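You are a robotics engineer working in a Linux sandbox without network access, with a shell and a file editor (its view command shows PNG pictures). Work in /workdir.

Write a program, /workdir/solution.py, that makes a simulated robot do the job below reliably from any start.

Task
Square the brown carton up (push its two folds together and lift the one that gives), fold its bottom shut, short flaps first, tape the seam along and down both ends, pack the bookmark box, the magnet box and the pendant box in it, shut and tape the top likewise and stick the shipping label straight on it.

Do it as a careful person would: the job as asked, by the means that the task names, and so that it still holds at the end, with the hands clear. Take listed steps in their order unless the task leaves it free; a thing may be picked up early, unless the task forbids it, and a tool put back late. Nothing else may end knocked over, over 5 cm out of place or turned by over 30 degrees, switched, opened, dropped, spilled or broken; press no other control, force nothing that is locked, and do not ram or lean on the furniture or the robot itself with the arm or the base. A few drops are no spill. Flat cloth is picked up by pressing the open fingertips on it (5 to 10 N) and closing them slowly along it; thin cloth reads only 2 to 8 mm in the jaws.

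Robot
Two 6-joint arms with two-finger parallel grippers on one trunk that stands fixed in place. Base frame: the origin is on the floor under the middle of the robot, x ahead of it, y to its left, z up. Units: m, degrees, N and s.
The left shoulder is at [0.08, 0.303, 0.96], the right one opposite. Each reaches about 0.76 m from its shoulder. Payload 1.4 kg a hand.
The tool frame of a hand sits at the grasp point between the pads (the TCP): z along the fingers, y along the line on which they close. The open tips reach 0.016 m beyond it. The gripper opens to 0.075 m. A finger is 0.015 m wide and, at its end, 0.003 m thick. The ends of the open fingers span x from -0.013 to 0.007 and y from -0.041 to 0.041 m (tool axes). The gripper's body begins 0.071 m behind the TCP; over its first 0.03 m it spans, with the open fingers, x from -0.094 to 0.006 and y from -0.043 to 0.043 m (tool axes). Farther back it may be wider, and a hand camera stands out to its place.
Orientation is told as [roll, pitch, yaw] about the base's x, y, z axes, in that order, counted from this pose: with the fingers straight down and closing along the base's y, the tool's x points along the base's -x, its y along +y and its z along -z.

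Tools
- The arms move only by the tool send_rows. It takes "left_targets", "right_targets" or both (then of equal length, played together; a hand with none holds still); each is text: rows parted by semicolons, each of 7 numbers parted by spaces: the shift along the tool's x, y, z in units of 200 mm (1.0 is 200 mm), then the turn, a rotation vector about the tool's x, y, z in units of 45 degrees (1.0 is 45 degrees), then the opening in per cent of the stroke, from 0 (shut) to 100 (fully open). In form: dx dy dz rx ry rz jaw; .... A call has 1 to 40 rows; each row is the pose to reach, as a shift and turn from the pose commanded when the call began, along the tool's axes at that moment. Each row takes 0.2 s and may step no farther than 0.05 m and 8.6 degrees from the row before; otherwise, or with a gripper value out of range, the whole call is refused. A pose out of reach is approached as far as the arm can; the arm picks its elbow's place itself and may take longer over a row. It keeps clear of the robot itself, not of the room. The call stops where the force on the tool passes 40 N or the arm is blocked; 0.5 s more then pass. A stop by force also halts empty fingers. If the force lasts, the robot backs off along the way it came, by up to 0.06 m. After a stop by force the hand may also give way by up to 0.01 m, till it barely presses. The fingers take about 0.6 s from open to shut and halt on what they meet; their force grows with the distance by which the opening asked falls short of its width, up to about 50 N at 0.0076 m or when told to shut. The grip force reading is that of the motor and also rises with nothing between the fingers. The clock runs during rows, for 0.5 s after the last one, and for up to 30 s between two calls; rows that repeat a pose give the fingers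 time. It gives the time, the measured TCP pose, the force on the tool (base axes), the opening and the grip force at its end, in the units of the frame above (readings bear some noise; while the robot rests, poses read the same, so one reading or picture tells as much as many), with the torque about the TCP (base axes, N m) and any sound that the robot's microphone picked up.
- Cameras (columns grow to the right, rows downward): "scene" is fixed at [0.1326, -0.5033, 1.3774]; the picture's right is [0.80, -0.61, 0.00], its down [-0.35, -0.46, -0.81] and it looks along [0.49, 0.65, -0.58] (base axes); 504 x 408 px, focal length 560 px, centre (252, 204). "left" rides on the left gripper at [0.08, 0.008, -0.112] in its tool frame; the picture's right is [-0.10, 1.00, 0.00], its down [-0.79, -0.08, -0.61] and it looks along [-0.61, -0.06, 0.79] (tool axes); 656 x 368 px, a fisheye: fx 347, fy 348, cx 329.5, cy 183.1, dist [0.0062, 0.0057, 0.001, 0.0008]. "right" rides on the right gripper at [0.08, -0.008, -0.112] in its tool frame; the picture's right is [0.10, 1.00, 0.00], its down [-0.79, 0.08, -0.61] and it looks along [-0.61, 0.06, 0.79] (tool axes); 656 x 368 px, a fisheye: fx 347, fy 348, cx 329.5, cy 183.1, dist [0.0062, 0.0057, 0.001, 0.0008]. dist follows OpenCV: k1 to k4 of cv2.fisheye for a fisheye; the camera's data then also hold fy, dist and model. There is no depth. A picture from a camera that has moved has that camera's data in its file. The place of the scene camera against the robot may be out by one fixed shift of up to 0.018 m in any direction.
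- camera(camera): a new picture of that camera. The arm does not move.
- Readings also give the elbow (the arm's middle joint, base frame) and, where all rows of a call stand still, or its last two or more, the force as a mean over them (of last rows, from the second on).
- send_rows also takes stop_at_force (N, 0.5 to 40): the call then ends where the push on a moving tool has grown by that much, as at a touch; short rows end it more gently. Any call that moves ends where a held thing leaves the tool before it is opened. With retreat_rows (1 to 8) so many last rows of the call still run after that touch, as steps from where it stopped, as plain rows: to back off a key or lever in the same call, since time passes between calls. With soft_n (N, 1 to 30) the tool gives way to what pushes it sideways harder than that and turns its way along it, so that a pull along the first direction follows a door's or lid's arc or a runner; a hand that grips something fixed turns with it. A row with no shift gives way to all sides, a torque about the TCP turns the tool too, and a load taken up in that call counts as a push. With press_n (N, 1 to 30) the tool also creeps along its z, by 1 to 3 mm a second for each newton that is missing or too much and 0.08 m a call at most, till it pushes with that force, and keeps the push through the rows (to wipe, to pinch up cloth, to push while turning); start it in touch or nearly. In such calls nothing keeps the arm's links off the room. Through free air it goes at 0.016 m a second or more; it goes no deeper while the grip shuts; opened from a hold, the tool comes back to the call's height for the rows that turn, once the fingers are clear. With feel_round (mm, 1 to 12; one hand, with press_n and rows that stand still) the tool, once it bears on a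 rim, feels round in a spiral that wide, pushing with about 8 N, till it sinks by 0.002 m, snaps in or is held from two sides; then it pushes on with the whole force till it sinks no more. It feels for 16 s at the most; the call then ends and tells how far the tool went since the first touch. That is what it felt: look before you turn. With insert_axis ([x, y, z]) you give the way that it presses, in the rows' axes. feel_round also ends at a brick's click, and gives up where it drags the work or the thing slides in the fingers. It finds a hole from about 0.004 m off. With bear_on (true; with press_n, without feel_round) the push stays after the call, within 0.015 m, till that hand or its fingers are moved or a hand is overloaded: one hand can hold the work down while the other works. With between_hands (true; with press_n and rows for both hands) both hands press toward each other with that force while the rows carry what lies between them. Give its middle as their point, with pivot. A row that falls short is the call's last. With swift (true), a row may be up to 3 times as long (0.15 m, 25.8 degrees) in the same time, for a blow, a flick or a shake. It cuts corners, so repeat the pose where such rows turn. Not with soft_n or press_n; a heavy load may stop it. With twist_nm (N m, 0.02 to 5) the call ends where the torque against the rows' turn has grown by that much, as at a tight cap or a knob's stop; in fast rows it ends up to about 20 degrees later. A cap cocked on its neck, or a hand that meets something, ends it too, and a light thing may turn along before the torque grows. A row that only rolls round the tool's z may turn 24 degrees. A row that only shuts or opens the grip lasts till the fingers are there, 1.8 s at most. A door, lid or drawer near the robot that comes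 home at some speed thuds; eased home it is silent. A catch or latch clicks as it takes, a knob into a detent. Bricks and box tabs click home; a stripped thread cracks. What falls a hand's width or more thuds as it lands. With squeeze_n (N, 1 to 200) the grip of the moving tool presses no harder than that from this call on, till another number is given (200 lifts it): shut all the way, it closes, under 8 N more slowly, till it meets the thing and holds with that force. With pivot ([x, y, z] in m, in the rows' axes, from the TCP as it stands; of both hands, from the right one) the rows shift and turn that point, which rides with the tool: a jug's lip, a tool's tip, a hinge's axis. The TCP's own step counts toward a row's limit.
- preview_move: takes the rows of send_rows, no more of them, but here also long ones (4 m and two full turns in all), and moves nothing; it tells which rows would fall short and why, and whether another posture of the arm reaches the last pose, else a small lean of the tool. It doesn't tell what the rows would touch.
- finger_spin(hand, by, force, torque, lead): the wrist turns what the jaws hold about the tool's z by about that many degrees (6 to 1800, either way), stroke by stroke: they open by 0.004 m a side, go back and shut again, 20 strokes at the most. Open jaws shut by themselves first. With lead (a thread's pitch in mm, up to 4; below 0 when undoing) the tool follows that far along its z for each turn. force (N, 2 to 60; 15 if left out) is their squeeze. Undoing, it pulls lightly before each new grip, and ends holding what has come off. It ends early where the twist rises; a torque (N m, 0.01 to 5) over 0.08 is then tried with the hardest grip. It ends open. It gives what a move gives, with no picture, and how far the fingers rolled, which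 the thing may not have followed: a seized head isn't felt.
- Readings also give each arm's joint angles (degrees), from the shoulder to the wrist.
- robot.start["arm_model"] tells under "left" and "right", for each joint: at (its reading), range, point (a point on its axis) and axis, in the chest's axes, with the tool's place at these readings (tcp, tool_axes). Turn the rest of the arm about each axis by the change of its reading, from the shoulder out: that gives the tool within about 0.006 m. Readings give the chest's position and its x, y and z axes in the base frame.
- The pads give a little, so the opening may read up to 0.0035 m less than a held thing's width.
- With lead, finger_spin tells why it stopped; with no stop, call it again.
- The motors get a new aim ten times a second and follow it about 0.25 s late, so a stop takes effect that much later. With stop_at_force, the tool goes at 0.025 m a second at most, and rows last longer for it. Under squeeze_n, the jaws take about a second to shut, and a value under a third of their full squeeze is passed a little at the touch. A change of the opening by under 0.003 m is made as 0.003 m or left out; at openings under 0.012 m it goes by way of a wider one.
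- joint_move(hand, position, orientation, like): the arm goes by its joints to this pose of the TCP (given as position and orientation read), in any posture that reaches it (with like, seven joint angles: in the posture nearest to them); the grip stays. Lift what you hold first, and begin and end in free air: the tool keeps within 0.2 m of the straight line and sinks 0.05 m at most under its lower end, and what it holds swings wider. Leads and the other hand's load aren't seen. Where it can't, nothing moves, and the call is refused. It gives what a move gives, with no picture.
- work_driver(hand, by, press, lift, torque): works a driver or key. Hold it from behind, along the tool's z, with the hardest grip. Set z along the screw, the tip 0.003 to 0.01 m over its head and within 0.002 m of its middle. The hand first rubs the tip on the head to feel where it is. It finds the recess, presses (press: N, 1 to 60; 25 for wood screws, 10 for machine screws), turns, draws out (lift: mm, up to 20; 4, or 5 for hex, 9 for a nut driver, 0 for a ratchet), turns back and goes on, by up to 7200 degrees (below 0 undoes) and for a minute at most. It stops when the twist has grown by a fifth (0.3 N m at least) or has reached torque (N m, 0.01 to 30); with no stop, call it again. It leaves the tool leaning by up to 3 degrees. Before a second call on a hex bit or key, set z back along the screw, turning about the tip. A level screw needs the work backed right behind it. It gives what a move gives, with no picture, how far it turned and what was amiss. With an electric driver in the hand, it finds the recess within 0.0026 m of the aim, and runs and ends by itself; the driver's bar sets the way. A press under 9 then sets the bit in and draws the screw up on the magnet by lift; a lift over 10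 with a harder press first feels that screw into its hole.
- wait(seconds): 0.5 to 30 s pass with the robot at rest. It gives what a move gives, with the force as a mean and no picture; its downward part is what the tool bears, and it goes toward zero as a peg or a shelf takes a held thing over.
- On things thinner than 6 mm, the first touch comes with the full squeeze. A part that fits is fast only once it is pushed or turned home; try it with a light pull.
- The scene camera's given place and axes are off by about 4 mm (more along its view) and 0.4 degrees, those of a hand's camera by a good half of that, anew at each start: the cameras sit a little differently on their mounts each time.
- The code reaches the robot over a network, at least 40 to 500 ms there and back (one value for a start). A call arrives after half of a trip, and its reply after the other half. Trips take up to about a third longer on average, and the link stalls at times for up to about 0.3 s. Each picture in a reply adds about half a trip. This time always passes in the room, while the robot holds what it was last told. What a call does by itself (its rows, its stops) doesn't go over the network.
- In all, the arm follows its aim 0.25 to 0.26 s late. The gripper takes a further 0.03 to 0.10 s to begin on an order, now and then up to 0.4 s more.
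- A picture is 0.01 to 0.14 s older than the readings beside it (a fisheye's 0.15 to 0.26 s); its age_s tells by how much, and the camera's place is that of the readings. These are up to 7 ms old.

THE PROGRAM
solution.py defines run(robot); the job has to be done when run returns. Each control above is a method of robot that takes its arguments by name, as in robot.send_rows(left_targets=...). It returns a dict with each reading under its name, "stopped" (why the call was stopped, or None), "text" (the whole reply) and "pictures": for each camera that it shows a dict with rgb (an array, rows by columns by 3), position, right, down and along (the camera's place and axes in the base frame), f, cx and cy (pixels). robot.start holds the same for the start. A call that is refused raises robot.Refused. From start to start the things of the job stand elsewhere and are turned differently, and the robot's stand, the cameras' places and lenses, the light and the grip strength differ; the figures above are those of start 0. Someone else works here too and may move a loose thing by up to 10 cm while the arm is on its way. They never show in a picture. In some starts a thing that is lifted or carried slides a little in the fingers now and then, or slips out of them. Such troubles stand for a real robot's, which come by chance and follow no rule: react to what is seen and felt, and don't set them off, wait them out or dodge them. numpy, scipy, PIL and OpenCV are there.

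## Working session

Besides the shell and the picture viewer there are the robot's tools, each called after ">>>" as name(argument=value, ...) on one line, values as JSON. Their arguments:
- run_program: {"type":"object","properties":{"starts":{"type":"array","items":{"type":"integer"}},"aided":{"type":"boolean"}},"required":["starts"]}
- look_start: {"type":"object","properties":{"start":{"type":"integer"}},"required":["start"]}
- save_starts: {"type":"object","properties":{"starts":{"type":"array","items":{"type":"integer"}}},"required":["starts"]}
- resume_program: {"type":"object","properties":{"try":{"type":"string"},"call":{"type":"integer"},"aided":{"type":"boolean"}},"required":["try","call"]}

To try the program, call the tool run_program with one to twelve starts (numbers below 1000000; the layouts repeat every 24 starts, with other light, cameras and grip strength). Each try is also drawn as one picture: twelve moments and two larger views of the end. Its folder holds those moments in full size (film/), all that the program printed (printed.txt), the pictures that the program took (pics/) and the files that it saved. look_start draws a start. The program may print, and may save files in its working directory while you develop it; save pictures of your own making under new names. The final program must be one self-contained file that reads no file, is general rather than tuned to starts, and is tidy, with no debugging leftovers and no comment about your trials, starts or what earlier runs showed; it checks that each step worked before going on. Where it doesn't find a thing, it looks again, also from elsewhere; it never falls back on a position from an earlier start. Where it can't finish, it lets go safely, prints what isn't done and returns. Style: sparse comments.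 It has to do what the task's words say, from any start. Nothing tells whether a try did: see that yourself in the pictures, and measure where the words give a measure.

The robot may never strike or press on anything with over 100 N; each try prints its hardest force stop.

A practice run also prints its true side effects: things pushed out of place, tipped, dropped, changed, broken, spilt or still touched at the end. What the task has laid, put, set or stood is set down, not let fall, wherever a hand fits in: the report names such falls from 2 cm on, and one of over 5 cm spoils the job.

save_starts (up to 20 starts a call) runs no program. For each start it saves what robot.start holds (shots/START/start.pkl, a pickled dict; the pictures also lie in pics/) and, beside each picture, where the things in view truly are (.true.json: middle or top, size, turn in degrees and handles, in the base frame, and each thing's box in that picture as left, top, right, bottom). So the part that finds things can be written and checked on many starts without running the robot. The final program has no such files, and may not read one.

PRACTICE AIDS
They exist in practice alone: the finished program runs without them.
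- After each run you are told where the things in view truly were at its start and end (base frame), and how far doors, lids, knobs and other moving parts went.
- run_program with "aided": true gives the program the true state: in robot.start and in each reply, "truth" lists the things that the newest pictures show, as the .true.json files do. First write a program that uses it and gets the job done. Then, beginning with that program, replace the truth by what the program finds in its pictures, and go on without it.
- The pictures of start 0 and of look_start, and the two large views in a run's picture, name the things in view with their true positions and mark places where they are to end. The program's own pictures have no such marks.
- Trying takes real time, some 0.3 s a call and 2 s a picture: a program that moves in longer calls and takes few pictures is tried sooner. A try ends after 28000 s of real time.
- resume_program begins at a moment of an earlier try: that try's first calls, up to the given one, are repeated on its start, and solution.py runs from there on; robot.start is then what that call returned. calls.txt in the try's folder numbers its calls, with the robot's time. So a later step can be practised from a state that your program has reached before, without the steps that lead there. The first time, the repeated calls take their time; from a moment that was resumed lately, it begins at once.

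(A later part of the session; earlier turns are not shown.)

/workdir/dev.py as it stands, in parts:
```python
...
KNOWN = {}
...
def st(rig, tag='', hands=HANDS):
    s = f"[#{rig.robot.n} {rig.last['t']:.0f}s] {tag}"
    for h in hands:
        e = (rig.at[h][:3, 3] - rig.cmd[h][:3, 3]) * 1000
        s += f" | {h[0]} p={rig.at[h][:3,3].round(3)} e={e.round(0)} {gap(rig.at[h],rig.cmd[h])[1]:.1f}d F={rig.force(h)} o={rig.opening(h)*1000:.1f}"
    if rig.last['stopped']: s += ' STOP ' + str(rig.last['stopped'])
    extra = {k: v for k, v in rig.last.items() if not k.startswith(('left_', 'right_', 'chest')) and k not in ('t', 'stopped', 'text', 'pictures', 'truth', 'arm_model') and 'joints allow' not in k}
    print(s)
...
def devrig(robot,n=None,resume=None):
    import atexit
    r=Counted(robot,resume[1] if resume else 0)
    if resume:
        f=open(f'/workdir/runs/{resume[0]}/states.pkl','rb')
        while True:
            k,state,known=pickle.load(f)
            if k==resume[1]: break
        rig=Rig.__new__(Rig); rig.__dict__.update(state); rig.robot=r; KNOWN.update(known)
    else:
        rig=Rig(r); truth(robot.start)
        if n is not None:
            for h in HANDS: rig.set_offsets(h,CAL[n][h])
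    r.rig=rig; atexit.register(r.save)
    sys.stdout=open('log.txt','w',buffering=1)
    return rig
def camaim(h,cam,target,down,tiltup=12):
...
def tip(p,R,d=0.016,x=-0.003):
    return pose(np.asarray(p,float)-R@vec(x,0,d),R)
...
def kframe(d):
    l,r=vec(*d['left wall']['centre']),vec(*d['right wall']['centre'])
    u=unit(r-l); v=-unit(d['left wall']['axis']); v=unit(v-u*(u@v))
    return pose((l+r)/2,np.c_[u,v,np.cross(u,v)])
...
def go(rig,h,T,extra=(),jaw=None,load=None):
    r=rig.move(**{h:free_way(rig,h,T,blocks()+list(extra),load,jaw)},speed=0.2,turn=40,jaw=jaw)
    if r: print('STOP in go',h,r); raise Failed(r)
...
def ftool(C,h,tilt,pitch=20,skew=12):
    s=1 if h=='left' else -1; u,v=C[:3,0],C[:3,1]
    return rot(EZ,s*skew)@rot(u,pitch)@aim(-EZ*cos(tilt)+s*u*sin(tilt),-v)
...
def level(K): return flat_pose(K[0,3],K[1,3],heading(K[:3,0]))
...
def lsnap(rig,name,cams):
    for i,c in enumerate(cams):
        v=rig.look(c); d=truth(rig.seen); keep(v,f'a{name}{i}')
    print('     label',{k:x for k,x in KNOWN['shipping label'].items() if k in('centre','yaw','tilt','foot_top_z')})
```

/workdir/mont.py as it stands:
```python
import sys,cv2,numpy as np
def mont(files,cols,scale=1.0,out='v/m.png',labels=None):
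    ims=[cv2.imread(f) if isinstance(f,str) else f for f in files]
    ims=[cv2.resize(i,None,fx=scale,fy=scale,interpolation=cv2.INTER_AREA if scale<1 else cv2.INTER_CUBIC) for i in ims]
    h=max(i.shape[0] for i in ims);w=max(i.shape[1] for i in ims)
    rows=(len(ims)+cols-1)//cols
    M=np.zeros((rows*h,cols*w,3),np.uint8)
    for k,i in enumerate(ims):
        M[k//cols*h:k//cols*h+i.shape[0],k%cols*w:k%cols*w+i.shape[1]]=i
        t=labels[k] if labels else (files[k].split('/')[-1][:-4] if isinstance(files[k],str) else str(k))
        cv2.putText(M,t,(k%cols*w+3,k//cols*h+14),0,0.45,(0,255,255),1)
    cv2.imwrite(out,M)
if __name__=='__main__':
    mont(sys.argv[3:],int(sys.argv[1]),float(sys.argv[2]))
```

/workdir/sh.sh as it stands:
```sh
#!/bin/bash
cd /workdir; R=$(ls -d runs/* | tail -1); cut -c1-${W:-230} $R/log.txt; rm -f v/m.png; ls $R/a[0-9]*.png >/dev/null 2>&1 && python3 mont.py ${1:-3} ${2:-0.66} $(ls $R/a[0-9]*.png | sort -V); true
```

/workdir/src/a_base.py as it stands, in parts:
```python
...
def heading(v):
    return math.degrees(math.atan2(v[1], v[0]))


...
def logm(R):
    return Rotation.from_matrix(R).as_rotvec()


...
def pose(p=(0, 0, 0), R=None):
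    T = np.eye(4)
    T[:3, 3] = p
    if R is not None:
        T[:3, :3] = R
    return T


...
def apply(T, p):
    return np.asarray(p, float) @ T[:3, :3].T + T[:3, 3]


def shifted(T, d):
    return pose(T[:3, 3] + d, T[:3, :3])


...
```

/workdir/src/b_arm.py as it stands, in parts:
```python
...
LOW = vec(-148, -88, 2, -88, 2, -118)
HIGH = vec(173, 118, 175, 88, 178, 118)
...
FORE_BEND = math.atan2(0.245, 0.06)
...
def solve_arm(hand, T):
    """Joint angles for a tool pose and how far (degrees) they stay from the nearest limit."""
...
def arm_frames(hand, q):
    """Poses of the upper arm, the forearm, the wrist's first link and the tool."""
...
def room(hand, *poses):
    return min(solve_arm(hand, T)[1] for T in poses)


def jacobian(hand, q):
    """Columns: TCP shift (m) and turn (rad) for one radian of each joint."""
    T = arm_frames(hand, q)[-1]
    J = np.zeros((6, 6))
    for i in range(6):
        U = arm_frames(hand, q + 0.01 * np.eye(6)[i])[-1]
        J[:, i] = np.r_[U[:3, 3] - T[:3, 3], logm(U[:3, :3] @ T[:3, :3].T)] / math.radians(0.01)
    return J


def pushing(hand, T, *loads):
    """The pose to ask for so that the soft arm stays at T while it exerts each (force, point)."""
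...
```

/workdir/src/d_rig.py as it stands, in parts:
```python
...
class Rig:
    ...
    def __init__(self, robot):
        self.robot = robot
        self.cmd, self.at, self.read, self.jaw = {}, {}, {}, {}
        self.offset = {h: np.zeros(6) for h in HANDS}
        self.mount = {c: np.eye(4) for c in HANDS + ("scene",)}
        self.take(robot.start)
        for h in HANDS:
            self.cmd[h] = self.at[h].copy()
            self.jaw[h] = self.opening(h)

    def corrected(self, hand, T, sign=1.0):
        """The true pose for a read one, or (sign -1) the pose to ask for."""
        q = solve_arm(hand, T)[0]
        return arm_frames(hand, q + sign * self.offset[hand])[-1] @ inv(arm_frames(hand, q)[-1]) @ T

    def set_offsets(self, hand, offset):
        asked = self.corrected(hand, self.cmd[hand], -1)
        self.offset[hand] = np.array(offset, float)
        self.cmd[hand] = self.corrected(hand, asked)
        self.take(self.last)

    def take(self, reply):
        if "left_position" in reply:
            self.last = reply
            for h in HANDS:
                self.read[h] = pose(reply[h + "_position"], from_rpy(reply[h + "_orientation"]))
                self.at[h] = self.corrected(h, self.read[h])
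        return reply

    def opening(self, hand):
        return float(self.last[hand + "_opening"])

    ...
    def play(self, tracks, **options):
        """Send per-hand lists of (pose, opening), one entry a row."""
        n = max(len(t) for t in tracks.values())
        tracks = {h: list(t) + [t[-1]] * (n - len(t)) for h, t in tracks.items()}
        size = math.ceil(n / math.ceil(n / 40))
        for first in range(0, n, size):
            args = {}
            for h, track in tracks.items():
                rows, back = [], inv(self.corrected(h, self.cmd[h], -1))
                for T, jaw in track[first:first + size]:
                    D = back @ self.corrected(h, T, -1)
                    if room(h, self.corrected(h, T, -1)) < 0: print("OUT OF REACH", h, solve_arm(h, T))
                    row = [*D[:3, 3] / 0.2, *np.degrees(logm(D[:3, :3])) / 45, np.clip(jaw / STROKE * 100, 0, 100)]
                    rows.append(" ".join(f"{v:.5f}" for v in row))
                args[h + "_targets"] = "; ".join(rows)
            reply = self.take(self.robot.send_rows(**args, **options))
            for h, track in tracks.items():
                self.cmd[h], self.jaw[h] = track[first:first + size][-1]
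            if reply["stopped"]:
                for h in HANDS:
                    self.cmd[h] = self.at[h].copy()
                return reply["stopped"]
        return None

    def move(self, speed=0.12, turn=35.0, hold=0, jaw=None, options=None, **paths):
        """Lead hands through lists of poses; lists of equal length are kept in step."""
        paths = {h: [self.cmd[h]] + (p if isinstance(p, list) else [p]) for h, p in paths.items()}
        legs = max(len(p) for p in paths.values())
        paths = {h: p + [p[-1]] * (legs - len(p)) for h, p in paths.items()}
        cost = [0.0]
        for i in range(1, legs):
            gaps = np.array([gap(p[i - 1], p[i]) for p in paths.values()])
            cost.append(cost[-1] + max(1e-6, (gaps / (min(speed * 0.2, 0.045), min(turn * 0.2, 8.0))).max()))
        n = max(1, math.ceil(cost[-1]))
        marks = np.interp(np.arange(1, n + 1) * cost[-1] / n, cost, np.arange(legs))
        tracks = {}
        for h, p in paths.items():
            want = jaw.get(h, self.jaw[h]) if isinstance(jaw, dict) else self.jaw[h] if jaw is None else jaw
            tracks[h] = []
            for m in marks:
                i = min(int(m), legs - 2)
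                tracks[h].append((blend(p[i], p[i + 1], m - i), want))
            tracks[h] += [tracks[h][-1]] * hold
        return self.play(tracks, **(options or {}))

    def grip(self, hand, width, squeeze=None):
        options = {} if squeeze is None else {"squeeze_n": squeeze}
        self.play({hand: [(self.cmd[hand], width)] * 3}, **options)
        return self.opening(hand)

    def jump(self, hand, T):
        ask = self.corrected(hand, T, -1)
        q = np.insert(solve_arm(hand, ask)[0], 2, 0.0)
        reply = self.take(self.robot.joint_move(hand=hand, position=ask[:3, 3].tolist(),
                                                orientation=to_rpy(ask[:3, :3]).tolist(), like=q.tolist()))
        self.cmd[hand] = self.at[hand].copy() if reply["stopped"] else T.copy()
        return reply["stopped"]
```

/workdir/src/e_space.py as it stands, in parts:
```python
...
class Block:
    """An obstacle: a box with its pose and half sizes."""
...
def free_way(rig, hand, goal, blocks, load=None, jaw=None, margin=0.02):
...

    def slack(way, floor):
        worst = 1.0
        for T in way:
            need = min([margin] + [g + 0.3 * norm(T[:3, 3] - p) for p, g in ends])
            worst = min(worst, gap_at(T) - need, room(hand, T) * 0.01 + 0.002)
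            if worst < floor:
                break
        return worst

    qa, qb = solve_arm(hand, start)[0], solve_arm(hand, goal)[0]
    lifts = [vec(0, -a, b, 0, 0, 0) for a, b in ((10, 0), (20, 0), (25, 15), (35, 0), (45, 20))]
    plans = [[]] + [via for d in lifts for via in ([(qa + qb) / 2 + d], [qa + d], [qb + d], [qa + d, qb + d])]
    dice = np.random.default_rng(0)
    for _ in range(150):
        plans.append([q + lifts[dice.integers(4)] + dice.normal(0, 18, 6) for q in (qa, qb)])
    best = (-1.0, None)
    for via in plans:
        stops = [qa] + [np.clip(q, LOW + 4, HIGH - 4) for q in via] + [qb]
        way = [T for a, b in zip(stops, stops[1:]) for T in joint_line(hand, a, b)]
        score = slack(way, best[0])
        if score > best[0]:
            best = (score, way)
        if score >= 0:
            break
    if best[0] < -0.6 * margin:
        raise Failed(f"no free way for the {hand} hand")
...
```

```bash
cd /workdir && cat t9.py | head -40; python3 t9.py; ls v
```

```text
from dev import *
ims=[]; S=420
def px(p): return (int((0.55-p[1])*S*0.72),int((0.9-p[0])*S*0.72))
for n in range(24):
    T=start_truth(n); im=np.full((240,410,3),255,np.uint8)
    def rect(c,size,yaw,col,off=(0,0)):
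        F=flat_pose(c[0],c[1],yaw); cv2.polylines(im,[np.array([px(apply(F,(off[0]+a*size[0]/2,off[1]+b*size[1]/2,0))) for a,b in ((1,1),(1,-1),(-1,-1),(-1,1))])],True,col,1)
    for k,col in (('brown carton',(30,90,150)),('bookmark box',(200,0,150)),('magnet box',(160,160,0)),('pendant box',(0,190,230)),('label feeder',(0,0,0)),('shipping label',(150,150,150)),('red tape gun',(0,0,255))):
        if k in T:
            t=T[k]
            if k=='brown carton': rect(t['centre'],(0.37,0.252),t['yaw'],col,(0.075,0))
            else: rect(t['centre'],t['size'],t['yaw'],col)
    rect((0.44,-0.11),(0.227,0.157),-86,(0,200,0))
    for y in (-0.3,0.3): cv2.circle(im,px((0.13,y)),4,(0,0,0),-1)
    cv2.putText(im,str(n),(4,16),0,0.5,(0,0,0)); cv2.rectangle(im,(0,0),(409,239),(200,200,200)); ims.append(im)
cv2.imwrite('v/m.png',np.vstack([np.hstack(ims[i:i+4]) for i in range(0,24,4)]))
a.png
b.png
c.png
m.png
```

View /workdir/v/m.png

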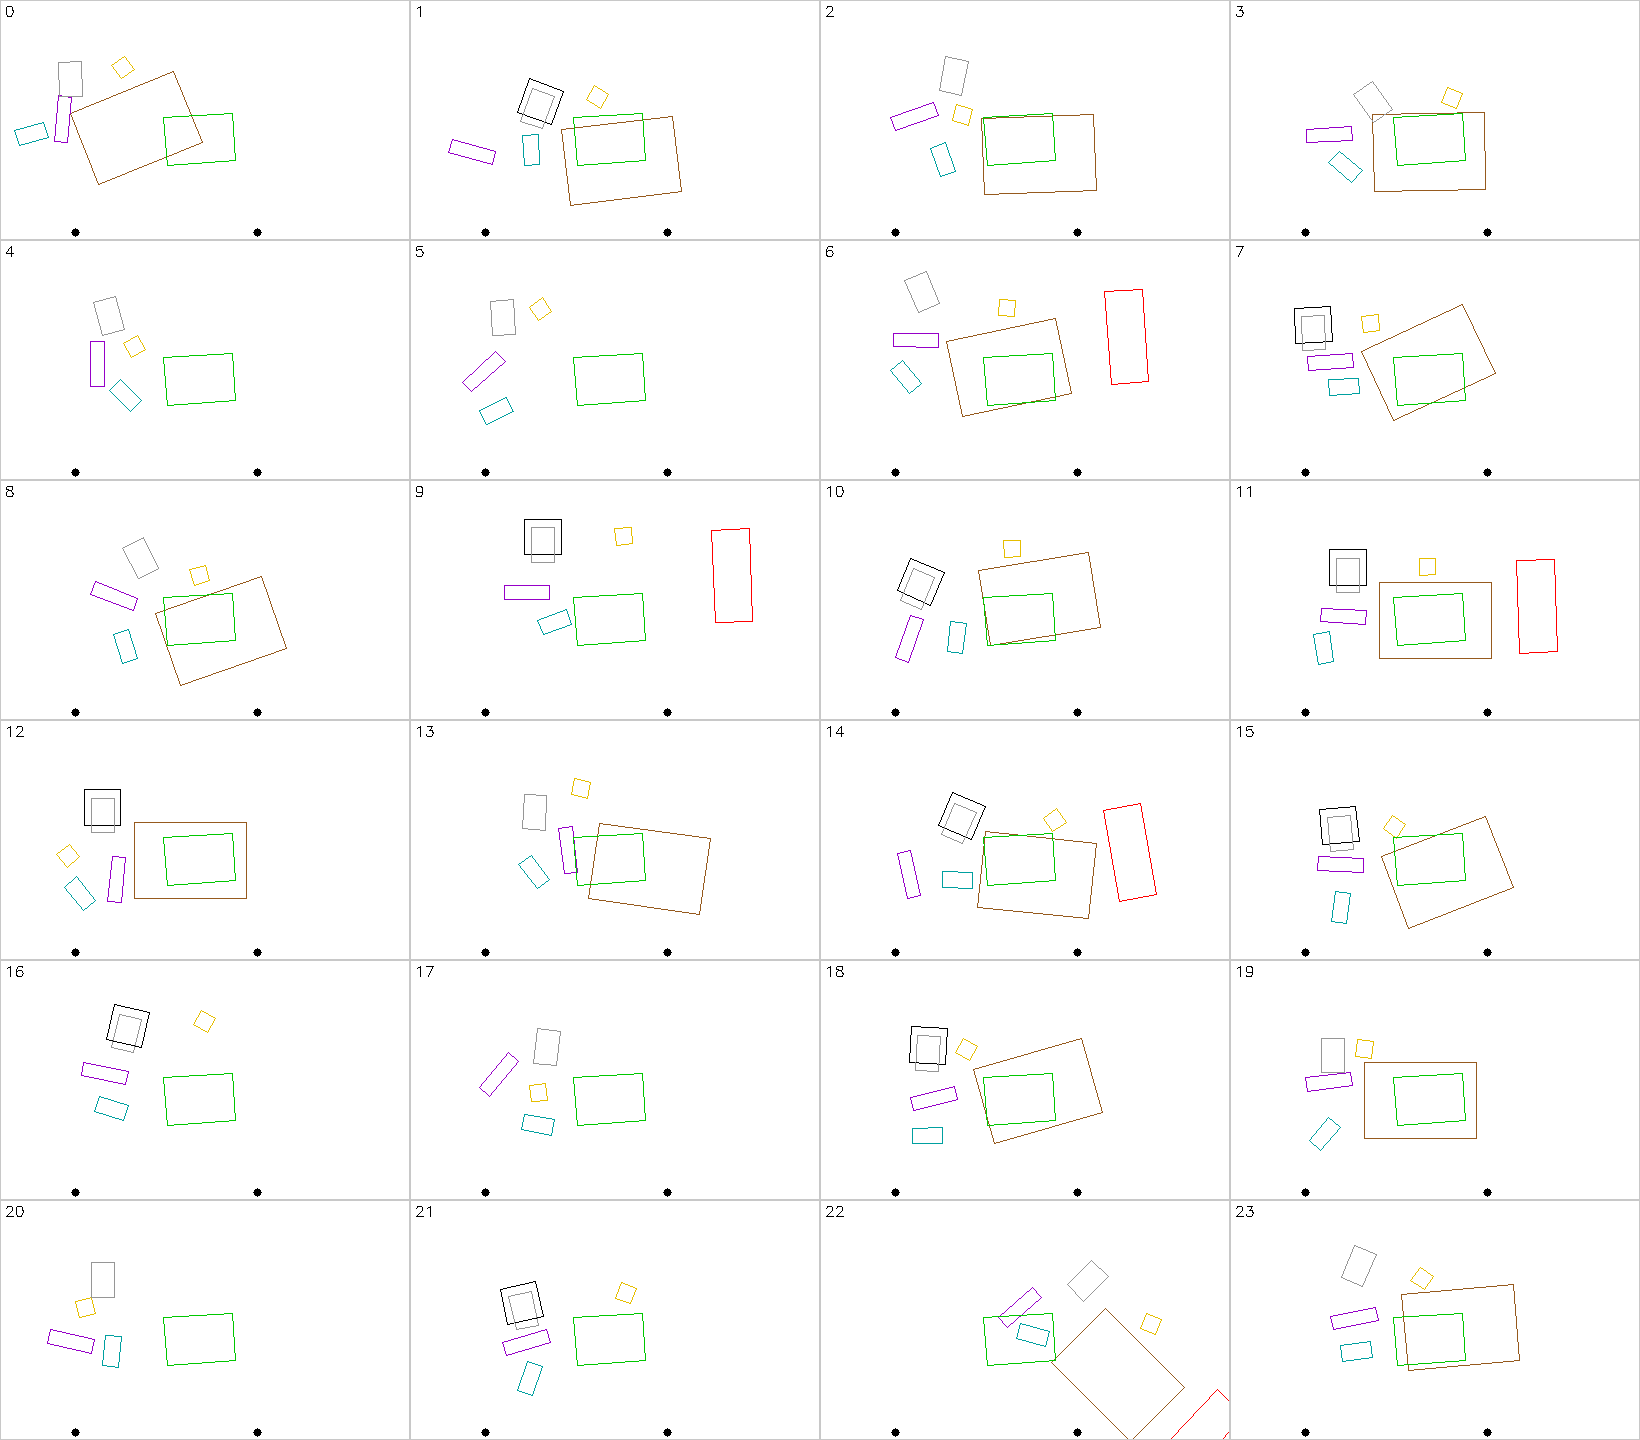

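```bash
cd /workdir
python3 - <<'E'
import re
p='/workdir/src/b_arm.py'; s=open(p).read()
s=s.replace('''def jacobian(''','''def within_reach(hand, T):
    q, spare = solve_arm(hand, T)
    if spare >= 1:
        return T
    q = np.clip(q, LOW + 1, HIGH - 1)
    q[2] = max(q[2], 105 - math.degrees(FORE_BEND))
    return arm_frames(hand, q)[-1]


def jacobian(''')
open(p,'w').write(s)
p='/workdir/src/d_rig.py'; s=open(p).read()
s=s.replace('''        self.cmd, self.at, self.read, self.jaw = {}, {}, {}, {}''','''        self.cmd, self.asked, self.at, self.read, self.jaw = {}, {}, {}, {}, {}''')
s=s.replace('''        for h in HANDS:
            self.cmd[h] = self.at[h].copy()
            self.jaw[h] = self.opening(h)
''','''        self.resync(*HANDS)
        self.jaw = {h: self.opening(h) for h in HANDS}

    def resync(self, *hands):
        for h in hands:
            self.cmd[h], self.asked[h] = self.at[h].copy(), self.read[h].copy()
''')
s=s.replace('''        asked = self.corrected(hand, self.cmd[hand], -1)
        self.offset[hand] = np.array(offset, float)
        self.cmd[hand] = self.corrected(hand, asked)
''','''        self.offset[hand] = np.array(offset, float)
        self.cmd[hand] = self.corrected(hand, self.asked[hand])
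''')
a=s.index('            args = {}\n'); b=s.index('    def move(')
s=s[:a]+'''            args, ends = {}, {}
            for h, track in tracks.items():
                rows, back = [], inv(self.asked[h])
                for T, jaw in track[first:first + size]:
                    ask = within_reach(h, self.corrected(h, T, -1))
                    if room(h, self.corrected(h, T, -1)) < 0: print("OUT OF REACH", h, solve_arm(h, T))
                    D = back @ ask
                    row = [*D[:3, 3] / 0.2, *np.degrees(logm(D[:3, :3])) / 45, np.clip(jaw / STROKE * 100, 0, 100)]
                    rows.append(" ".join(f"{v:.5f}" for v in row))
                args[h + "_targets"], ends[h] = "; ".join(rows), (T, ask, jaw)
            reply = self.take(self.robot.send_rows(**args, **options))
            for h, end in ends.items():
                self.cmd[h], self.asked[h], self.jaw[h] = end
            if reply["stopped"]:
                self.resync(*HANDS)
                return reply["stopped"]
            short = [h for h in HANDS if f"{h} hand out of reach" in reply["text"]]
            if short:
                self.resync(*short)
                return "out of reach"
        return None

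'''+s[b:]
a=s.index('    def jump(')
s=s[:a].rstrip()+'\n'
open(p,'w').write(s)
p='/workdir/src/e_space.py'; s=open(p).read()
s=s.replace('''room(hand, T) * 0.01 + 0.002)''','''(room(hand, T) - tight) * 0.01)''')
s=s.replace('''    def slack(way, floor):''','''    tight = min(5.0, room(hand, start, goal) - 0.2)

    def slack(way, floor):''')
s=s.replace("np.clip(q, LOW + 4, HIGH - 4)","np.clip(q, LOW + 6, HIGH - 6)")
open(p,'w').write(s)
p='/workdir/dev.py'; s=open(p).read()
s=s.replace("rig.robot=r; KNOWN.update(known)","rig.robot=r; KNOWN.update(known)\n        if not hasattr(rig,'asked'): rig.asked={h:rig.corrected(h,rig.cmd[h],-1) for h in HANDS}")
open(p,'w').write(s)
E
grep -n "" runs/048_start1/calls.txt | sed -n 208,214p | cut -c1-120
cat > solution.py <<'E'
import sys; sys.path.insert(0,'/workdir')
from dev import *
def run(robot):
    rig=devrig(robot,1,('048_start1',211))
    C=level(kframe(KNOWN)); u,v=C[:3,0],C[:3,1]
    B=[Block(shifted(C,EZ*0.09),(0.114,0.079,0.092))]
    l=KNOWN['shipping label']; d=vec(cos(l['yaw']+90),sin(l['yaw']+90),0); e=vec(*l['centre'])-d*0.057; s=np.cross(EZ,d)
    Tl=lambda b,p=30,z=0:pose(e-d*b+EZ*z,aim(d*cos(p)-EZ*sin(p),s))
    print(solve_arm('left',Tl(0)),solve_arm('left',Tl(0.05,z=0.02)))
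    go(rig,'left',Tl(0.045,z=0.015),B,jaw=0.025); lsnap(rig,1,('left','scene'))
    rig.move(left=[Tl(0.03,z=0.006),Tl(-0.002,z=0.005)],speed=0.04,hold=2); st(rig,'at',['left']); lsnap(rig,2,('left',))
    rig.grip('left',0); st(rig,'grip',['left']); lsnap(rig,3,('left',))
    rig.move(left=Tl(0.03,z=0.012),speed=0.03,hold=2); st(rig,'pull',['left']); lsnap(rig,4,('left',))
    rig.move(left=Tl(0.06,z=0.06),speed=0.04,hold=2); st(rig,'pull',['left']); lsnap(rig,5,('left','scene'))
    rig.move(left=Tl(0.06,z=0.16),speed=0.06,hold=2); st(rig,'up',['left']); lsnap(rig,6,('left','scene'))
E
python3 -c "
from dev import *
print(105-math.degrees(FORE_BEND))"
```

```text
208:208 365.9 s send_rows
209:209 367.3 s send_rows
210:210 368.9 s send_rows
211:211 369.0 s camera
212:212 372.0 s send_rows
213:213 372.1 s camera
214:214 372.3 s camera
28.760785111791236
```

>>> resume_program(try="048_start1", call=211, aided=true)

```text
start 1: the program ran to its end; ended at 385 s after 15 calls; force stops 0; side effects: none; picture: runs/049_start1/film.png
truly, at the start (base frame, m): brown carton middle [0.359, -0.075, 0.742], turned -83.0 degrees; bookmark box middle [0.398, 0.344, 0.751], turned 74.0 degrees; brown carton inside top [0.315, -0.081, 0.818], turned -83.0 degrees; magnet box middle [0.403, 0.149, 0.755], turned -177.0 degrees; pendant box middle [0.579, -0.071, 0.757], turned 59.0 degrees; shipping label middle [0.54, 0.128, 0.815], turned -110.0 degrees; brown carton left bottom flap middle [0.27, -0.051, 0.748], turned to 0.0 degrees (shut 90.0, open 0.0); brown carton left wall middle [0.354, -0.04, 0.748], turned to 2.0 degrees (shut 90.0, open 0.0); brown carton front bottom flap middle [0.271, -0.087, 0.742], turned to 0.0 degrees (shut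 90.0, open 0.0); brown carton back wall middle [0.378, -0.224, 0.751], turned to 178.0 degrees (shut 90.0, open 0.0); brown carton back bottom flap middle [0.29, -0.235, 0.751], turned to 0.0 degrees (shut 90.0, open 0.0); brown carton left top flap middle [0.439, -0.03, 0.748], turned to 0.0 degrees (shut 90.0, open 0.0); brown carton front top flap middle [0.447, -0.064, 0.742], turned to 0.0 degrees (shut 90.0, open 0.0); brown carton right bottom flap middle [0.298, -0.27, 0.744], turned to -0.0 degrees (shut 90.0, open 0.0); brown carton right wall middle [0.383, -0.259, 0.744], turned to 2.0 degrees (shut 90.0, open 0.0); brown carton back top flap middle [0.466, -0.212, 0.751], turned to 0.0 degrees (shut 90.0, open 0.0)
truly, at the end (base frame, m): brown carton middle [0.329, -0.12, 0.866], turned -68.0 degrees; bookmark box middle [0.398, 0.344, 0.751], turned 74.0 degrees; magnet box middle [0.403, 0.149, 0.755], turned -177.0 degrees; pendant box middle [0.579, -0.071, 0.757], turned 59.0 degrees; shipping label middle [0.54, 0.128, 0.815], turned -110.0 degrees; red tape gun middle [0.44, -0.505, 0.769], turned 58.0 degrees; brown carton left wall middle [0.358, 0.012, 0.866], turned to 89.6 degrees (shut 90.0, open 0.0); brown carton left bottom flap middle [0.372, -0.024, 0.913], turned to 90.0 degrees (shut 90.0, open 0.0); label feeder middle [0.564, 0.119, 0.777], turned -110.0 degrees; brown carton back wall middle [0.471, -0.064, 0.866], turned to 90.4 degrees (shut 90.0, open 0.0); brown carton left top flap middle [0.359, 0.011, 0.782], turned to 1.2 degrees (shut 90.0, open 0.0); brown carton front bottom flap middle [0.364, -0.106, 0.917], turned to 90.3 degrees (shut 90.0, open 0.0); brown carton back top flap middle [0.471, -0.064, 0.778],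 turned to 0.8 degrees (shut 90.0, open 0.0); brown carton right wall middle [0.442, -0.196, 0.866], turned to 89.6 degrees (shut 90.0, open 0.0); brown carton right top flap middle [0.442, -0.196, 0.782], turned to 0.0 degrees (shut 90.0, open 0.0); brown carton front top flap middle [0.329, -0.12, 0.778], turned to 0.4 degrees (shut 90.0, open 0.0)
truly, parts that move: brown carton left bottom flap turns from 90 (shut) to 0 (open) degrees: 0 at the start, 0 to 90 on the way, 90 at the end; brown carton left wall turns from 90 (shut) to 0 (open) degrees: 2 at the start, 2 to 89.6 on the way, 89.6 at the end; brown carton front bottom flap turns from 90 (shut) to 0 (open) degrees: 0 at the start, 0 to 90.3 on the way, 90.3 at the end; brown carton back wall turns from 90 (shut) to 0 (open) degrees: 178 at the start, 90.4 to 178 on the way, 90.4 at the end; brown carton back bottom flap turns from 90 (shut) to 0 (open) degrees: 0 at the start, 0 to 90.2 on the way, 90.2 at the end; brown carton left top flap turns from 90 (shut) to 0 (open) degrees: 0 at the start, 0 to 1.2 on the way, 1.2 at the end; brown carton front top flap turns from 90 (shut) to 0 (open) degrees: 0 at the start, 0 to 0.4 on the way, 0.4 at the end; brown carton right bottom flap turns from 90 (shut) to 0 (open) degrees: -0 at the start, -0 to 90 on the way, 90 at the end
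```

```bash
cd /workdir && W=230 ./sh.sh 3 0.75
```

```text
(array([ 27.645 ,  35.1103, 141.1511, -56.0393,  96.6158, -86.1604]), 31.839573950850948) (array([ 29.0989,  25.1629, 153.4234, -58.2711,  97.8715, -85.4217]), 21.576613436550872)
     label {'centre': [0.54, 0.128, 0.815], 'yaw': -110.0, 'tilt': 0, 'foot_top_z': [0.814, 0.816]}
[#215 374s] at | l p=[0.54  0.137 0.833] e=[ 51. -10.  13.] 10.4d F=[-1.5  0.5  2.3] o=24.8
     label {'centre': [0.54, 0.128, 0.815], 'yaw': -110.0, 'tilt': 0, 'foot_top_z': [0.815, 0.815]}
[#217 376s] grip | l p=[0.537 0.137 0.826] e=[ 49. -10.   6.] 8.8d F=[-1.2  0.2  2. ] o=0.0
     label {'centre': [0.54, 0.128, 0.815], 'yaw': -110.0, 'tilt': 0, 'foot_top_z': [0.815, 0.815]}
[#219 379s] pull | l p=[0.505 0.148 0.823] e=[47. -9. -4.] 7.8d F=[ 1.3  0.  -0.7] o=0.0
     label {'centre': [0.54, 0.128, 0.815], 'yaw': -110.0, 'tilt': 0, 'foot_top_z': [0.815, 0.815]}
[#221 381s] pull | l p=[0.472 0.157 0.867] e=[ 42. -11.  -8.] 8.3d F=[ 1.6  0.1 -2.5] o=0.0
     label {'centre': [0.54, 0.128, 0.815], 'yaw': -110.0, 'tilt': 0, 'foot_top_z': [0.815, 0.815]}
[#224 385s] up | l p=[0.458 0.164 0.966] e=[28. -4. -9.] 8.1d F=[ 1.7  0.1 -1.7] o=0.0
     label {'centre': [0.54, 0.128, 0.815], 'yaw': -110.0, 'tilt': 0, 'foot_top_z': [0.815, 0.815]}
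```

View /workdir/v/m.png

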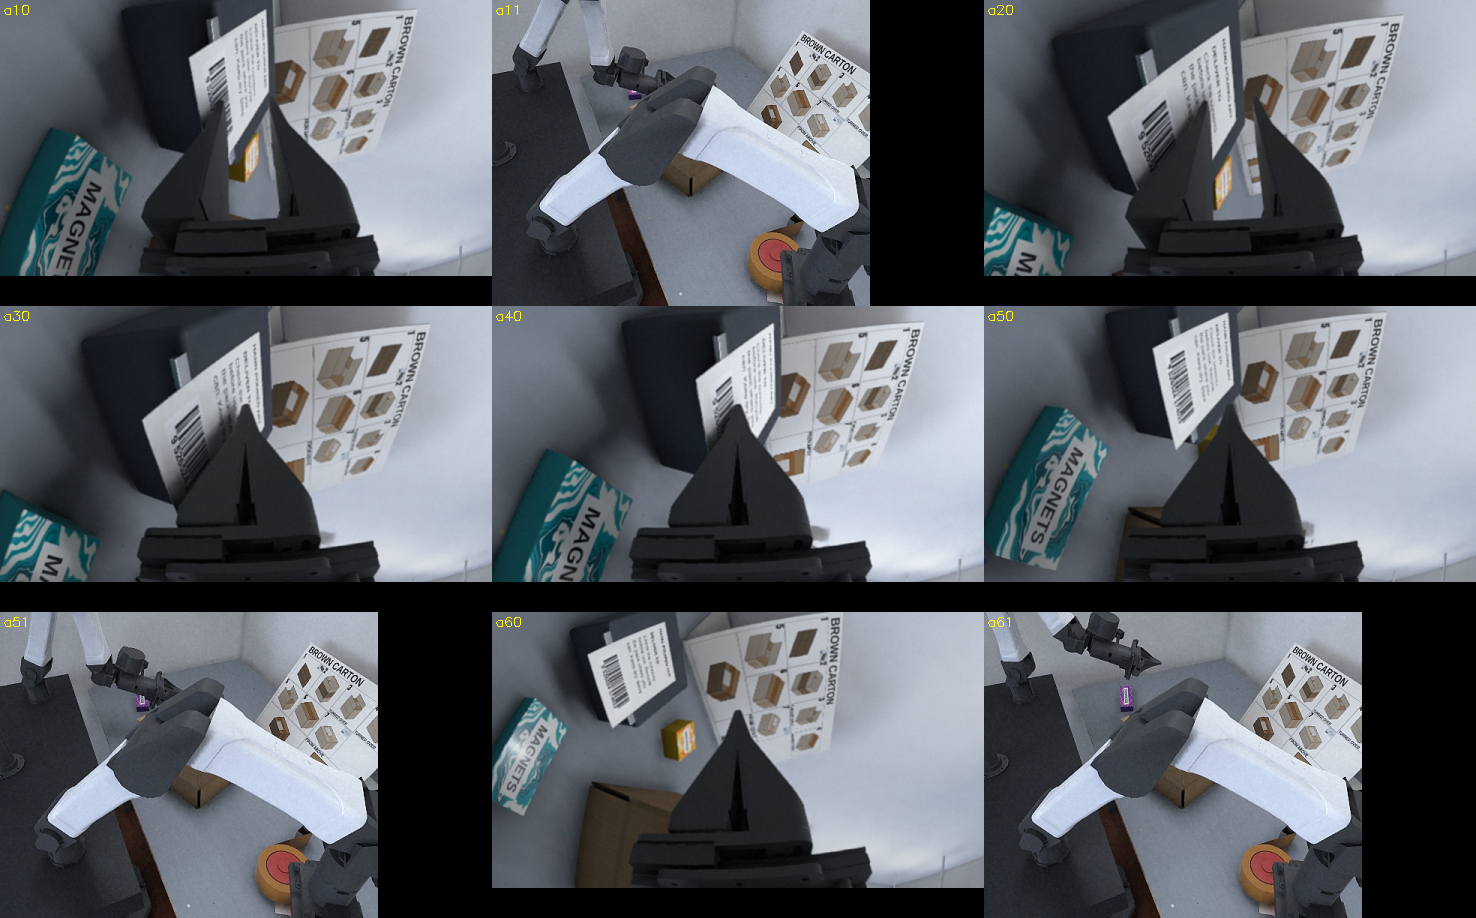

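```bash
cd /workdir && sed -i "s/^    C=level(kframe(KNOWN)); u,v=C\[:3,0\],C\[:3,1\]$/    rig.resync('left'); C=level(kframe(KNOWN)); u,v=C[:3,0],C[:3,1]/; s/z=0.006),Tl(-0.002,z=0.005)/z=0.003),Tl(-0.002,z=0.002)/; s/,('left','scene'))/,('left',))/g" solution.py && cat solution.py | tail -10
```

```text
    B=[Block(shifted(C,EZ*0.09),(0.114,0.079,0.092))]
    l=KNOWN['shipping label']; d=vec(cos(l['yaw']+90),sin(l['yaw']+90),0); e=vec(*l['centre'])-d*0.057; s=np.cross(EZ,d)
    Tl=lambda b,p=30,z=0:pose(e-d*b+EZ*z,aim(d*cos(p)-EZ*sin(p),s))
    print(solve_arm('left',Tl(0)),solve_arm('left',Tl(0.05,z=0.02)))
    go(rig,'left',Tl(0.045,z=0.015),B,jaw=0.025); lsnap(rig,1,('left',))
    rig.move(left=[Tl(0.03,z=0.003),Tl(-0.002,z=0.002)],speed=0.04,hold=2); st(rig,'at',['left']); lsnap(rig,2,('left',))
    rig.grip('left',0); st(rig,'grip',['left']); lsnap(rig,3,('left',))
    rig.move(left=Tl(0.03,z=0.012),speed=0.03,hold=2); st(rig,'pull',['left']); lsnap(rig,4,('left',))
    rig.move(left=Tl(0.06,z=0.06),speed=0.04,hold=2); st(rig,'pull',['left']); lsnap(rig,5,('left',))
    rig.move(left=Tl(0.06,z=0.16),speed=0.06,hold=2); st(rig,'up',['left']); lsnap(rig,6,('left',))
```

>>> resume_program(try="048_start1", call=211, aided=true)

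```text
start 1: the program ran to its end; ended at 384 s after 12 calls; force stops 0; side effects: order label is still touched; picture: runs/050_start1/film.png
truly, at the start (base frame, m): brown carton middle [0.359, -0.075, 0.742], turned -83.0 degrees; bookmark box middle [0.398, 0.344, 0.751], turned 74.0 degrees; brown carton inside top [0.315, -0.081, 0.818], turned -83.0 degrees; magnet box middle [0.403, 0.149, 0.755], turned -177.0 degrees; pendant box middle [0.579, -0.071, 0.757], turned 59.0 degrees; shipping label middle [0.54, 0.128, 0.815], turned -110.0 degrees; brown carton left bottom flap middle [0.27, -0.051, 0.748], turned to 0.0 degrees (shut 90.0, open 0.0); brown carton left wall middle [0.354, -0.04, 0.748], turned to 2.0 degrees (shut 90.0, open 0.0); brown carton front bottom flap middle [0.271, -0.087, 0.742], turned to 0.0 degrees (shut 90.0, open 0.0); brown carton back wall middle [0.378, -0.224, 0.751], turned to 178.0 degrees (shut 90.0, open 0.0); brown carton back bottom flap middle [0.29, -0.235, 0.751], turned to 0.0 degrees (shut 90.0, open 0.0); brown carton left top flap middle [0.439, -0.03, 0.748], turned to 0.0 degrees (shut 90.0, open 0.0); brown carton front top flap middle [0.447, -0.064, 0.742], turned to 0.0 degrees (shut 90.0, open 0.0); brown carton right bottom flap middle [0.298, -0.27, 0.744], turned to -0.0 degrees (shut 90.0, open 0.0); brown carton right wall middle [0.383, -0.259, 0.744], turned to 2.0 degrees (shut 90.0, open 0.0); brown carton back top flap middle [0.466, -0.212, 0.751], turned to 0.0 degrees (shut 90.0, open 0.0)
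truly, at the end (base frame, m): brown carton middle [0.329, -0.12, 0.866], turned -68.0 degrees; bookmark box middle [0.398, 0.344, 0.751], turned 74.0 degrees; magnet box middle [0.403, 0.149, 0.755], turned -177.0 degrees; pendant box middle [0.579, -0.071, 0.757], turned 59.0 degrees; shipping label middle [0.471, 0.153, 0.937], turned -110.0 degrees; red tape gun middle [0.44, -0.505, 0.769], turned 58.0 degrees; brown carton left wall middle [0.358, 0.012, 0.866], turned to 89.6 degrees (shut 90.0, open 0.0); label feeder middle [0.564, 0.119, 0.777], turned -110.0 degrees; brown carton back bottom flap middle [0.436, -0.078, 0.917], turned to 90.2 degrees (shut 90.0, open 0.0); brown carton back wall middle [0.471, -0.064, 0.866], turned to 90.4 degrees (shut 90.0, open 0.0); brown carton left top flap middle [0.359, 0.011, 0.782], turned to 1.2 degrees (shut 90.0, open 0.0); brown carton back top flap middle [0.471, -0.064, 0.778], turned to 0.8 degrees (shut 90.0, open 0.0); brown carton right wall middle [0.442, -0.196, 0.866], turned to 89.6 degrees (shut 90.0, open 0.0); brown carton front top flap middle [0.329, -0.12, 0.778], turned to 0.4 degrees (shut 90.0, open 0.0); brown carton right top flap middle [0.442, -0.196, 0.782], turned to 0.0 degrees (shut 90.0, open 0.0)
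truly, parts that move: brown carton left bottom flap turns from 90 (shut) to 0 (open) degrees: 0 at the start, 0 to 90 on the way, 90 at the end; brown carton left wall turns from 90 (shut) to 0 (open) degrees: 2 at the start, 2 to 89.6 on the way, 89.6 at the end; brown carton front bottom flap turns from 90 (shut) to 0 (open) degrees: 0 at the start, 0 to 90.3 on the way, 90.3 at the end; brown carton back wall turns from 90 (shut) to 0 (open) degrees: 178 at the start, 90.4 to 178 on the way, 90.4 at the end; brown carton back bottom flap turns from 90 (shut) to 0 (open) degrees: 0 at the start, 0 to 90.2 on the way, 90.2 at the end; brown carton left top flap turns from 90 (shut) to 0 (open) degrees: 0 at the start, 0 to 1.2 on the way, 1.2 at the end; brown carton front top flap turns from 90 (shut) to 0 (open) degrees: 0 at the start, 0 to 0.4 on the way, 0.4 at the end; brown carton right bottom flap turns from 90 (shut) to 0 (open) degrees: -0 at the start, -0 to -0 on the way, -0 at the end
```

```bash
cd /workdir && W=230 ./sh.sh 3 0.75
```

```text
(array([ 27.645 ,  35.1103, 141.1511, -56.0393,  96.6158, -86.1604]), 31.839573950850948) (array([ 29.0989,  25.1629, 153.4234, -58.2711,  97.8715, -85.4217]), 21.576613436550872)
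     label {'centre': [0.54, 0.128, 0.815], 'yaw': -110.0, 'tilt': 0, 'foot_top_z': [0.814, 0.816]}
[#214 374s] at | l p=[0.488 0.147 0.819] e=[-1.  0.  2.] 0.4d F=[-0.7  0.4  0.3] o=25.0
     label {'centre': [0.54, 0.128, 0.815], 'yaw': -110.0, 'tilt': 0, 'foot_top_z': [0.814, 0.816]}
[#216 376s] grip | l p=[0.494 0.145 0.83 ] e=[ 5. -2. 13.] 2.9d F=[-1.4 -2.1  4.4] o=0.3
     label {'centre': [0.546, 0.126, 0.824], 'yaw': -110.0, 'tilt': 0, 'foot_top_z': [0.815, 0.833]}
[#218 378s] pull | l p=[0.46  0.157 0.829] e=[ 1. -0.  2.] 0.6d F=[ 1.2  0.3 -1. ] o=0.3
     label {'centre': [0.512, 0.141, 0.82], 'yaw': -110.0, 'tilt': 13, 'foot_top_z': [0.811, 0.83]}
[#220 381s] pull | l p=[0.431 0.166 0.875] e=[ 1. -2. -0.] 0.4d F=[ 1.4  0.1 -1.8] o=0.3
     label {'centre': [0.478, 0.15, 0.845], 'yaw': -110.0, 'tilt': 33, 'foot_top_z': [0.815, 0.875]}
[#222 384s] up | l p=[0.43  0.167 0.974] e=[-1. -1. -1.] 0.4d F=[ 0.1 -0.5 -0.4] o=0.3
     label {'centre': [0.471, 0.153, 0.937], 'yaw': -110.0, 'tilt': 43, 'foot_top_z': [0.9, 0.973]}
```

View /workdir/v/m.png

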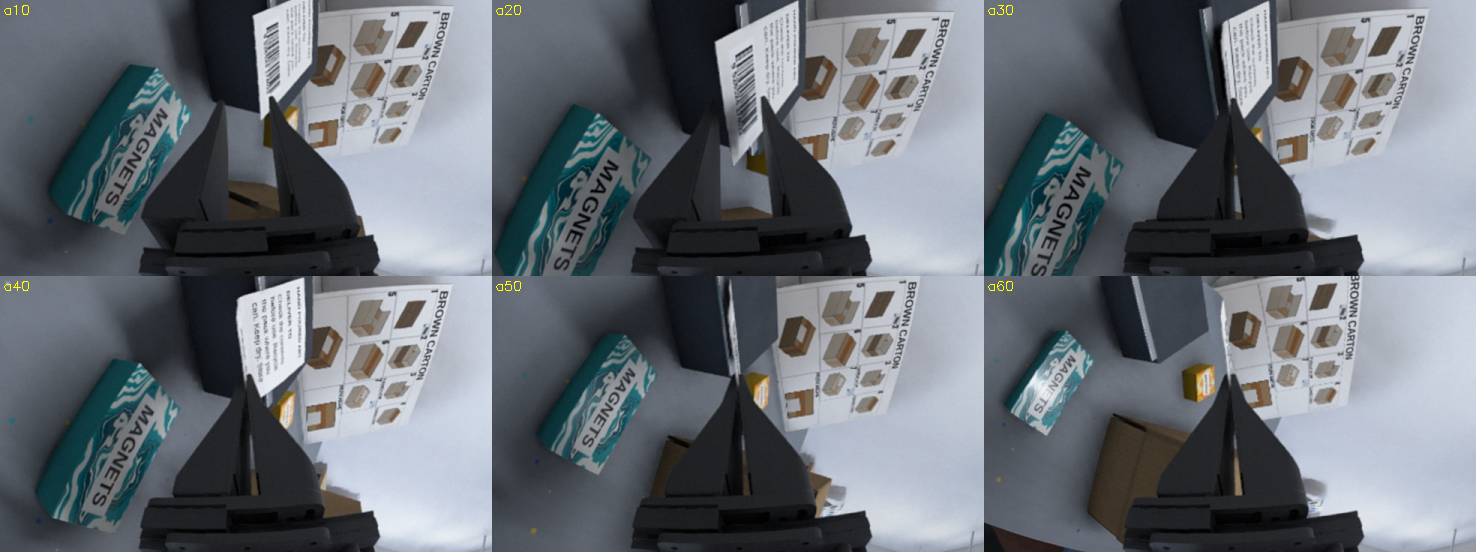

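```bash
cd /workdir
cat > solution.py <<'E'
import sys; sys.path.insert(0,'/workdir')
from dev import *
def run(robot):
    rig=devrig(robot,1,('050_start1',222))
    C=level(kframe(KNOWN)); u,v=C[:3,0],C[:3,1]; top=0.181; print(C[:3,3],heading(u))
    B=[Block(shifted(C,EZ*0.09),(0.114,0.079,0.092))]
    w=-0.029
    Tl=lambda a,z,p=20:pose(apply(C,(a,w,top+z)),aim(u*cos(p)-EZ*sin(p),v))
    def Tr(a,z,F=0):
        q=apply(C,(a,w,top+z)); return pushing('right',tip(q,ftool(C,'right',25,15,0)),(-EZ*F,q))
    print(solve_arm('left',Tl(-0.057,0.012)),solve_arm('right',Tr(0.03,0)))
    go(rig,'right',Tr(0.14,0.07),B,jaw=0)
    rig.move(left=[shifted(rig.cmd['left'],EZ*0.06),Tl(-0.045,0.11)]); lsnap(rig,1,('left','right'))
    rig.move(left=Tl(-0.043,0.065),speed=0.04,hold=2); lsnap(rig,2,('right',))
    rig.move(left=[Tl(-0.05,0.04),Tl(-0.057,0.013)],speed=0.03,hold=2); st(rig,'low',['left']); lsnap(rig,3,('right',))
    rig.move(left=[Tl(-0.063,0.016)],speed=0.03,hold=2); st(rig,'tug',['left']); lsnap(rig,4,('right',))
    rig.move(right=[Tr(0.03,0.02),Tr(0.03,0.002),Tr(0.03,0,5)],speed=0.05,hold=2); st(rig,'press'); lsnap(rig,5,('right',))
    rig.grip('left',0.008); lsnap(rig,6,('right',))
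    rig.move(left=[Tl(-0.09,0.02)],speed=0.03,hold=2); st(rig,'out',['left']); lsnap(rig,7,('left',))
    rig.move(right=Tr(0.1,0.06),left=Tl(-0.13,0.06)); lsnap(rig,8,('right',))
E
```

```text
(no output)
```

>>> resume_program(try="050_start1", call=222, aided=true)

```text
start 1: the program ran to its end; ended at 409 s after 18 calls; force stops 0; side effects: none; picture: runs/051_start1/film.png
truly, at the start (base frame, m): brown carton middle [0.359, -0.075, 0.742], turned -83.0 degrees; bookmark box middle [0.398, 0.344, 0.751], turned 74.0 degrees; brown carton inside top [0.315, -0.081, 0.818], turned -83.0 degrees; magnet box middle [0.403, 0.149, 0.755], turned -177.0 degrees; pendant box middle [0.579, -0.071, 0.757], turned 59.0 degrees; shipping label middle [0.54, 0.128, 0.815], turned -110.0 degrees; brown carton left bottom flap middle [0.27, -0.051, 0.748], turned to 0.0 degrees (shut 90.0, open 0.0); brown carton left wall middle [0.354, -0.04, 0.748], turned to 2.0 degrees (shut 90.0, open 0.0); brown carton front bottom flap middle [0.271, -0.087, 0.742], turned to 0.0 degrees (shut 90.0, open 0.0); brown carton back wall middle [0.378, -0.224, 0.751], turned to 178.0 degrees (shut 90.0, open 0.0); brown carton back bottom flap middle [0.29, -0.235, 0.751], turned to 0.0 degrees (shut 90.0, open 0.0); brown carton left top flap middle [0.439, -0.03, 0.748], turned to 0.0 degrees (shut 90.0, open 0.0); brown carton front top flap middle [0.447, -0.064, 0.742], turned to 0.0 degrees (shut 90.0, open 0.0); brown carton right bottom flap middle [0.298, -0.27, 0.744], turned to -0.0 degrees (shut 90.0, open 0.0); brown carton right wall middle [0.383, -0.259, 0.744], turned to 2.0 degrees (shut 90.0, open 0.0); brown carton back top flap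 middle [0.466, -0.212, 0.751], turned to 0.0 degrees (shut 90.0, open 0.0)
truly, at the end (base frame, m): brown carton middle [0.324, -0.114, 0.866], turned -68.0 degrees; bookmark box middle [0.398, 0.344, 0.751], turned 74.0 degrees; brown carton inside top [0.396, -0.086, 0.911], turned -68.0 degrees; pendant box middle [0.579, -0.071, 0.757], turned 59.0 degrees; shipping label middle [0.373, -0.097, 0.919], turned -158.0 degrees; brown carton left bottom flap middle [0.369, -0.018, 0.913], turned to 90.0 degrees (shut 90.0, open 0.0); brown carton right bottom flap middle [0.423, -0.155, 0.913], turned to 90.0 degrees (shut 90.0, open 0.0); brown carton left wall middle [0.355, 0.018, 0.866], turned to 89.6 degrees (shut 90.0, open 0.0); brown carton right wall middle [0.437, -0.19, 0.866], turned to 89.6 degrees (shut 90.0, open 0.0); brown carton front bottom flap middle [0.36, -0.1, 0.917], turned to 90.3 degrees (shut 90.0, open 0.0); brown carton back bottom flap middle [0.432, -0.072, 0.917], turned to 90.2 degrees (shut 90.0, open 0.0); brown carton back wall middle [0.467, -0.058, 0.866], turned to 90.4 degrees (shut 90.0, open 0.0); brown carton left top flap middle [0.355, 0.017, 0.782], turned to 1.2 degrees (shut 90.0, open 0.0); brown carton right top flap middle [0.437, -0.19, 0.782], turned to 0.0 degrees (shut 90.0, open 0.0); brown carton front top flap middle [0.324, -0.114, 0.778], turned to 0.4 degrees (shut 90.0, open 0.0); brown carton back top flap middle [0.467, -0.058, 0.778], turned to 0.8 degrees (shut 90.0, open 0.0)
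truly, parts that move: brown carton left bottom flap turns from 90 (shut) to 0 (open) degrees: 0 at the start, 0 to 90 on the way, 90 at the end; brown carton left wall turns from 90 (shut) to 0 (open) degrees: 2 at the start, 2 to 89.6 on the way, 89.6 at the end; brown carton front bottom flap turns from 90 (shut) to 0 (open) degrees: 0 at the start, 0 to 90.3 on the way, 90.3 at the end; brown carton back wall turns from 90 (shut) to 0 (open) degrees: 178 at the start, 90.4 to 178 on the way, 90.4 at the end; brown carton back bottom flap turns from 90 (shut) to 0 (open) degrees: 0 at the start, 0 to 90.2 on the way, 90.2 at the end; brown carton left top flap turns from 90 (shut) to 0 (open) degrees: 0 at the start, 0 to 1.2 on the way, 1.2 at the end; brown carton front top flap turns from 90 (shut) to 0 (open) degrees: 0 at the start, 0 to 0.4 on the way, 0.4 at the end; brown carton right bottom flap turns from 90 (shut) to 0 (open) degrees: -0 at the start, -0 to 90 on the way, 90 at the end
```

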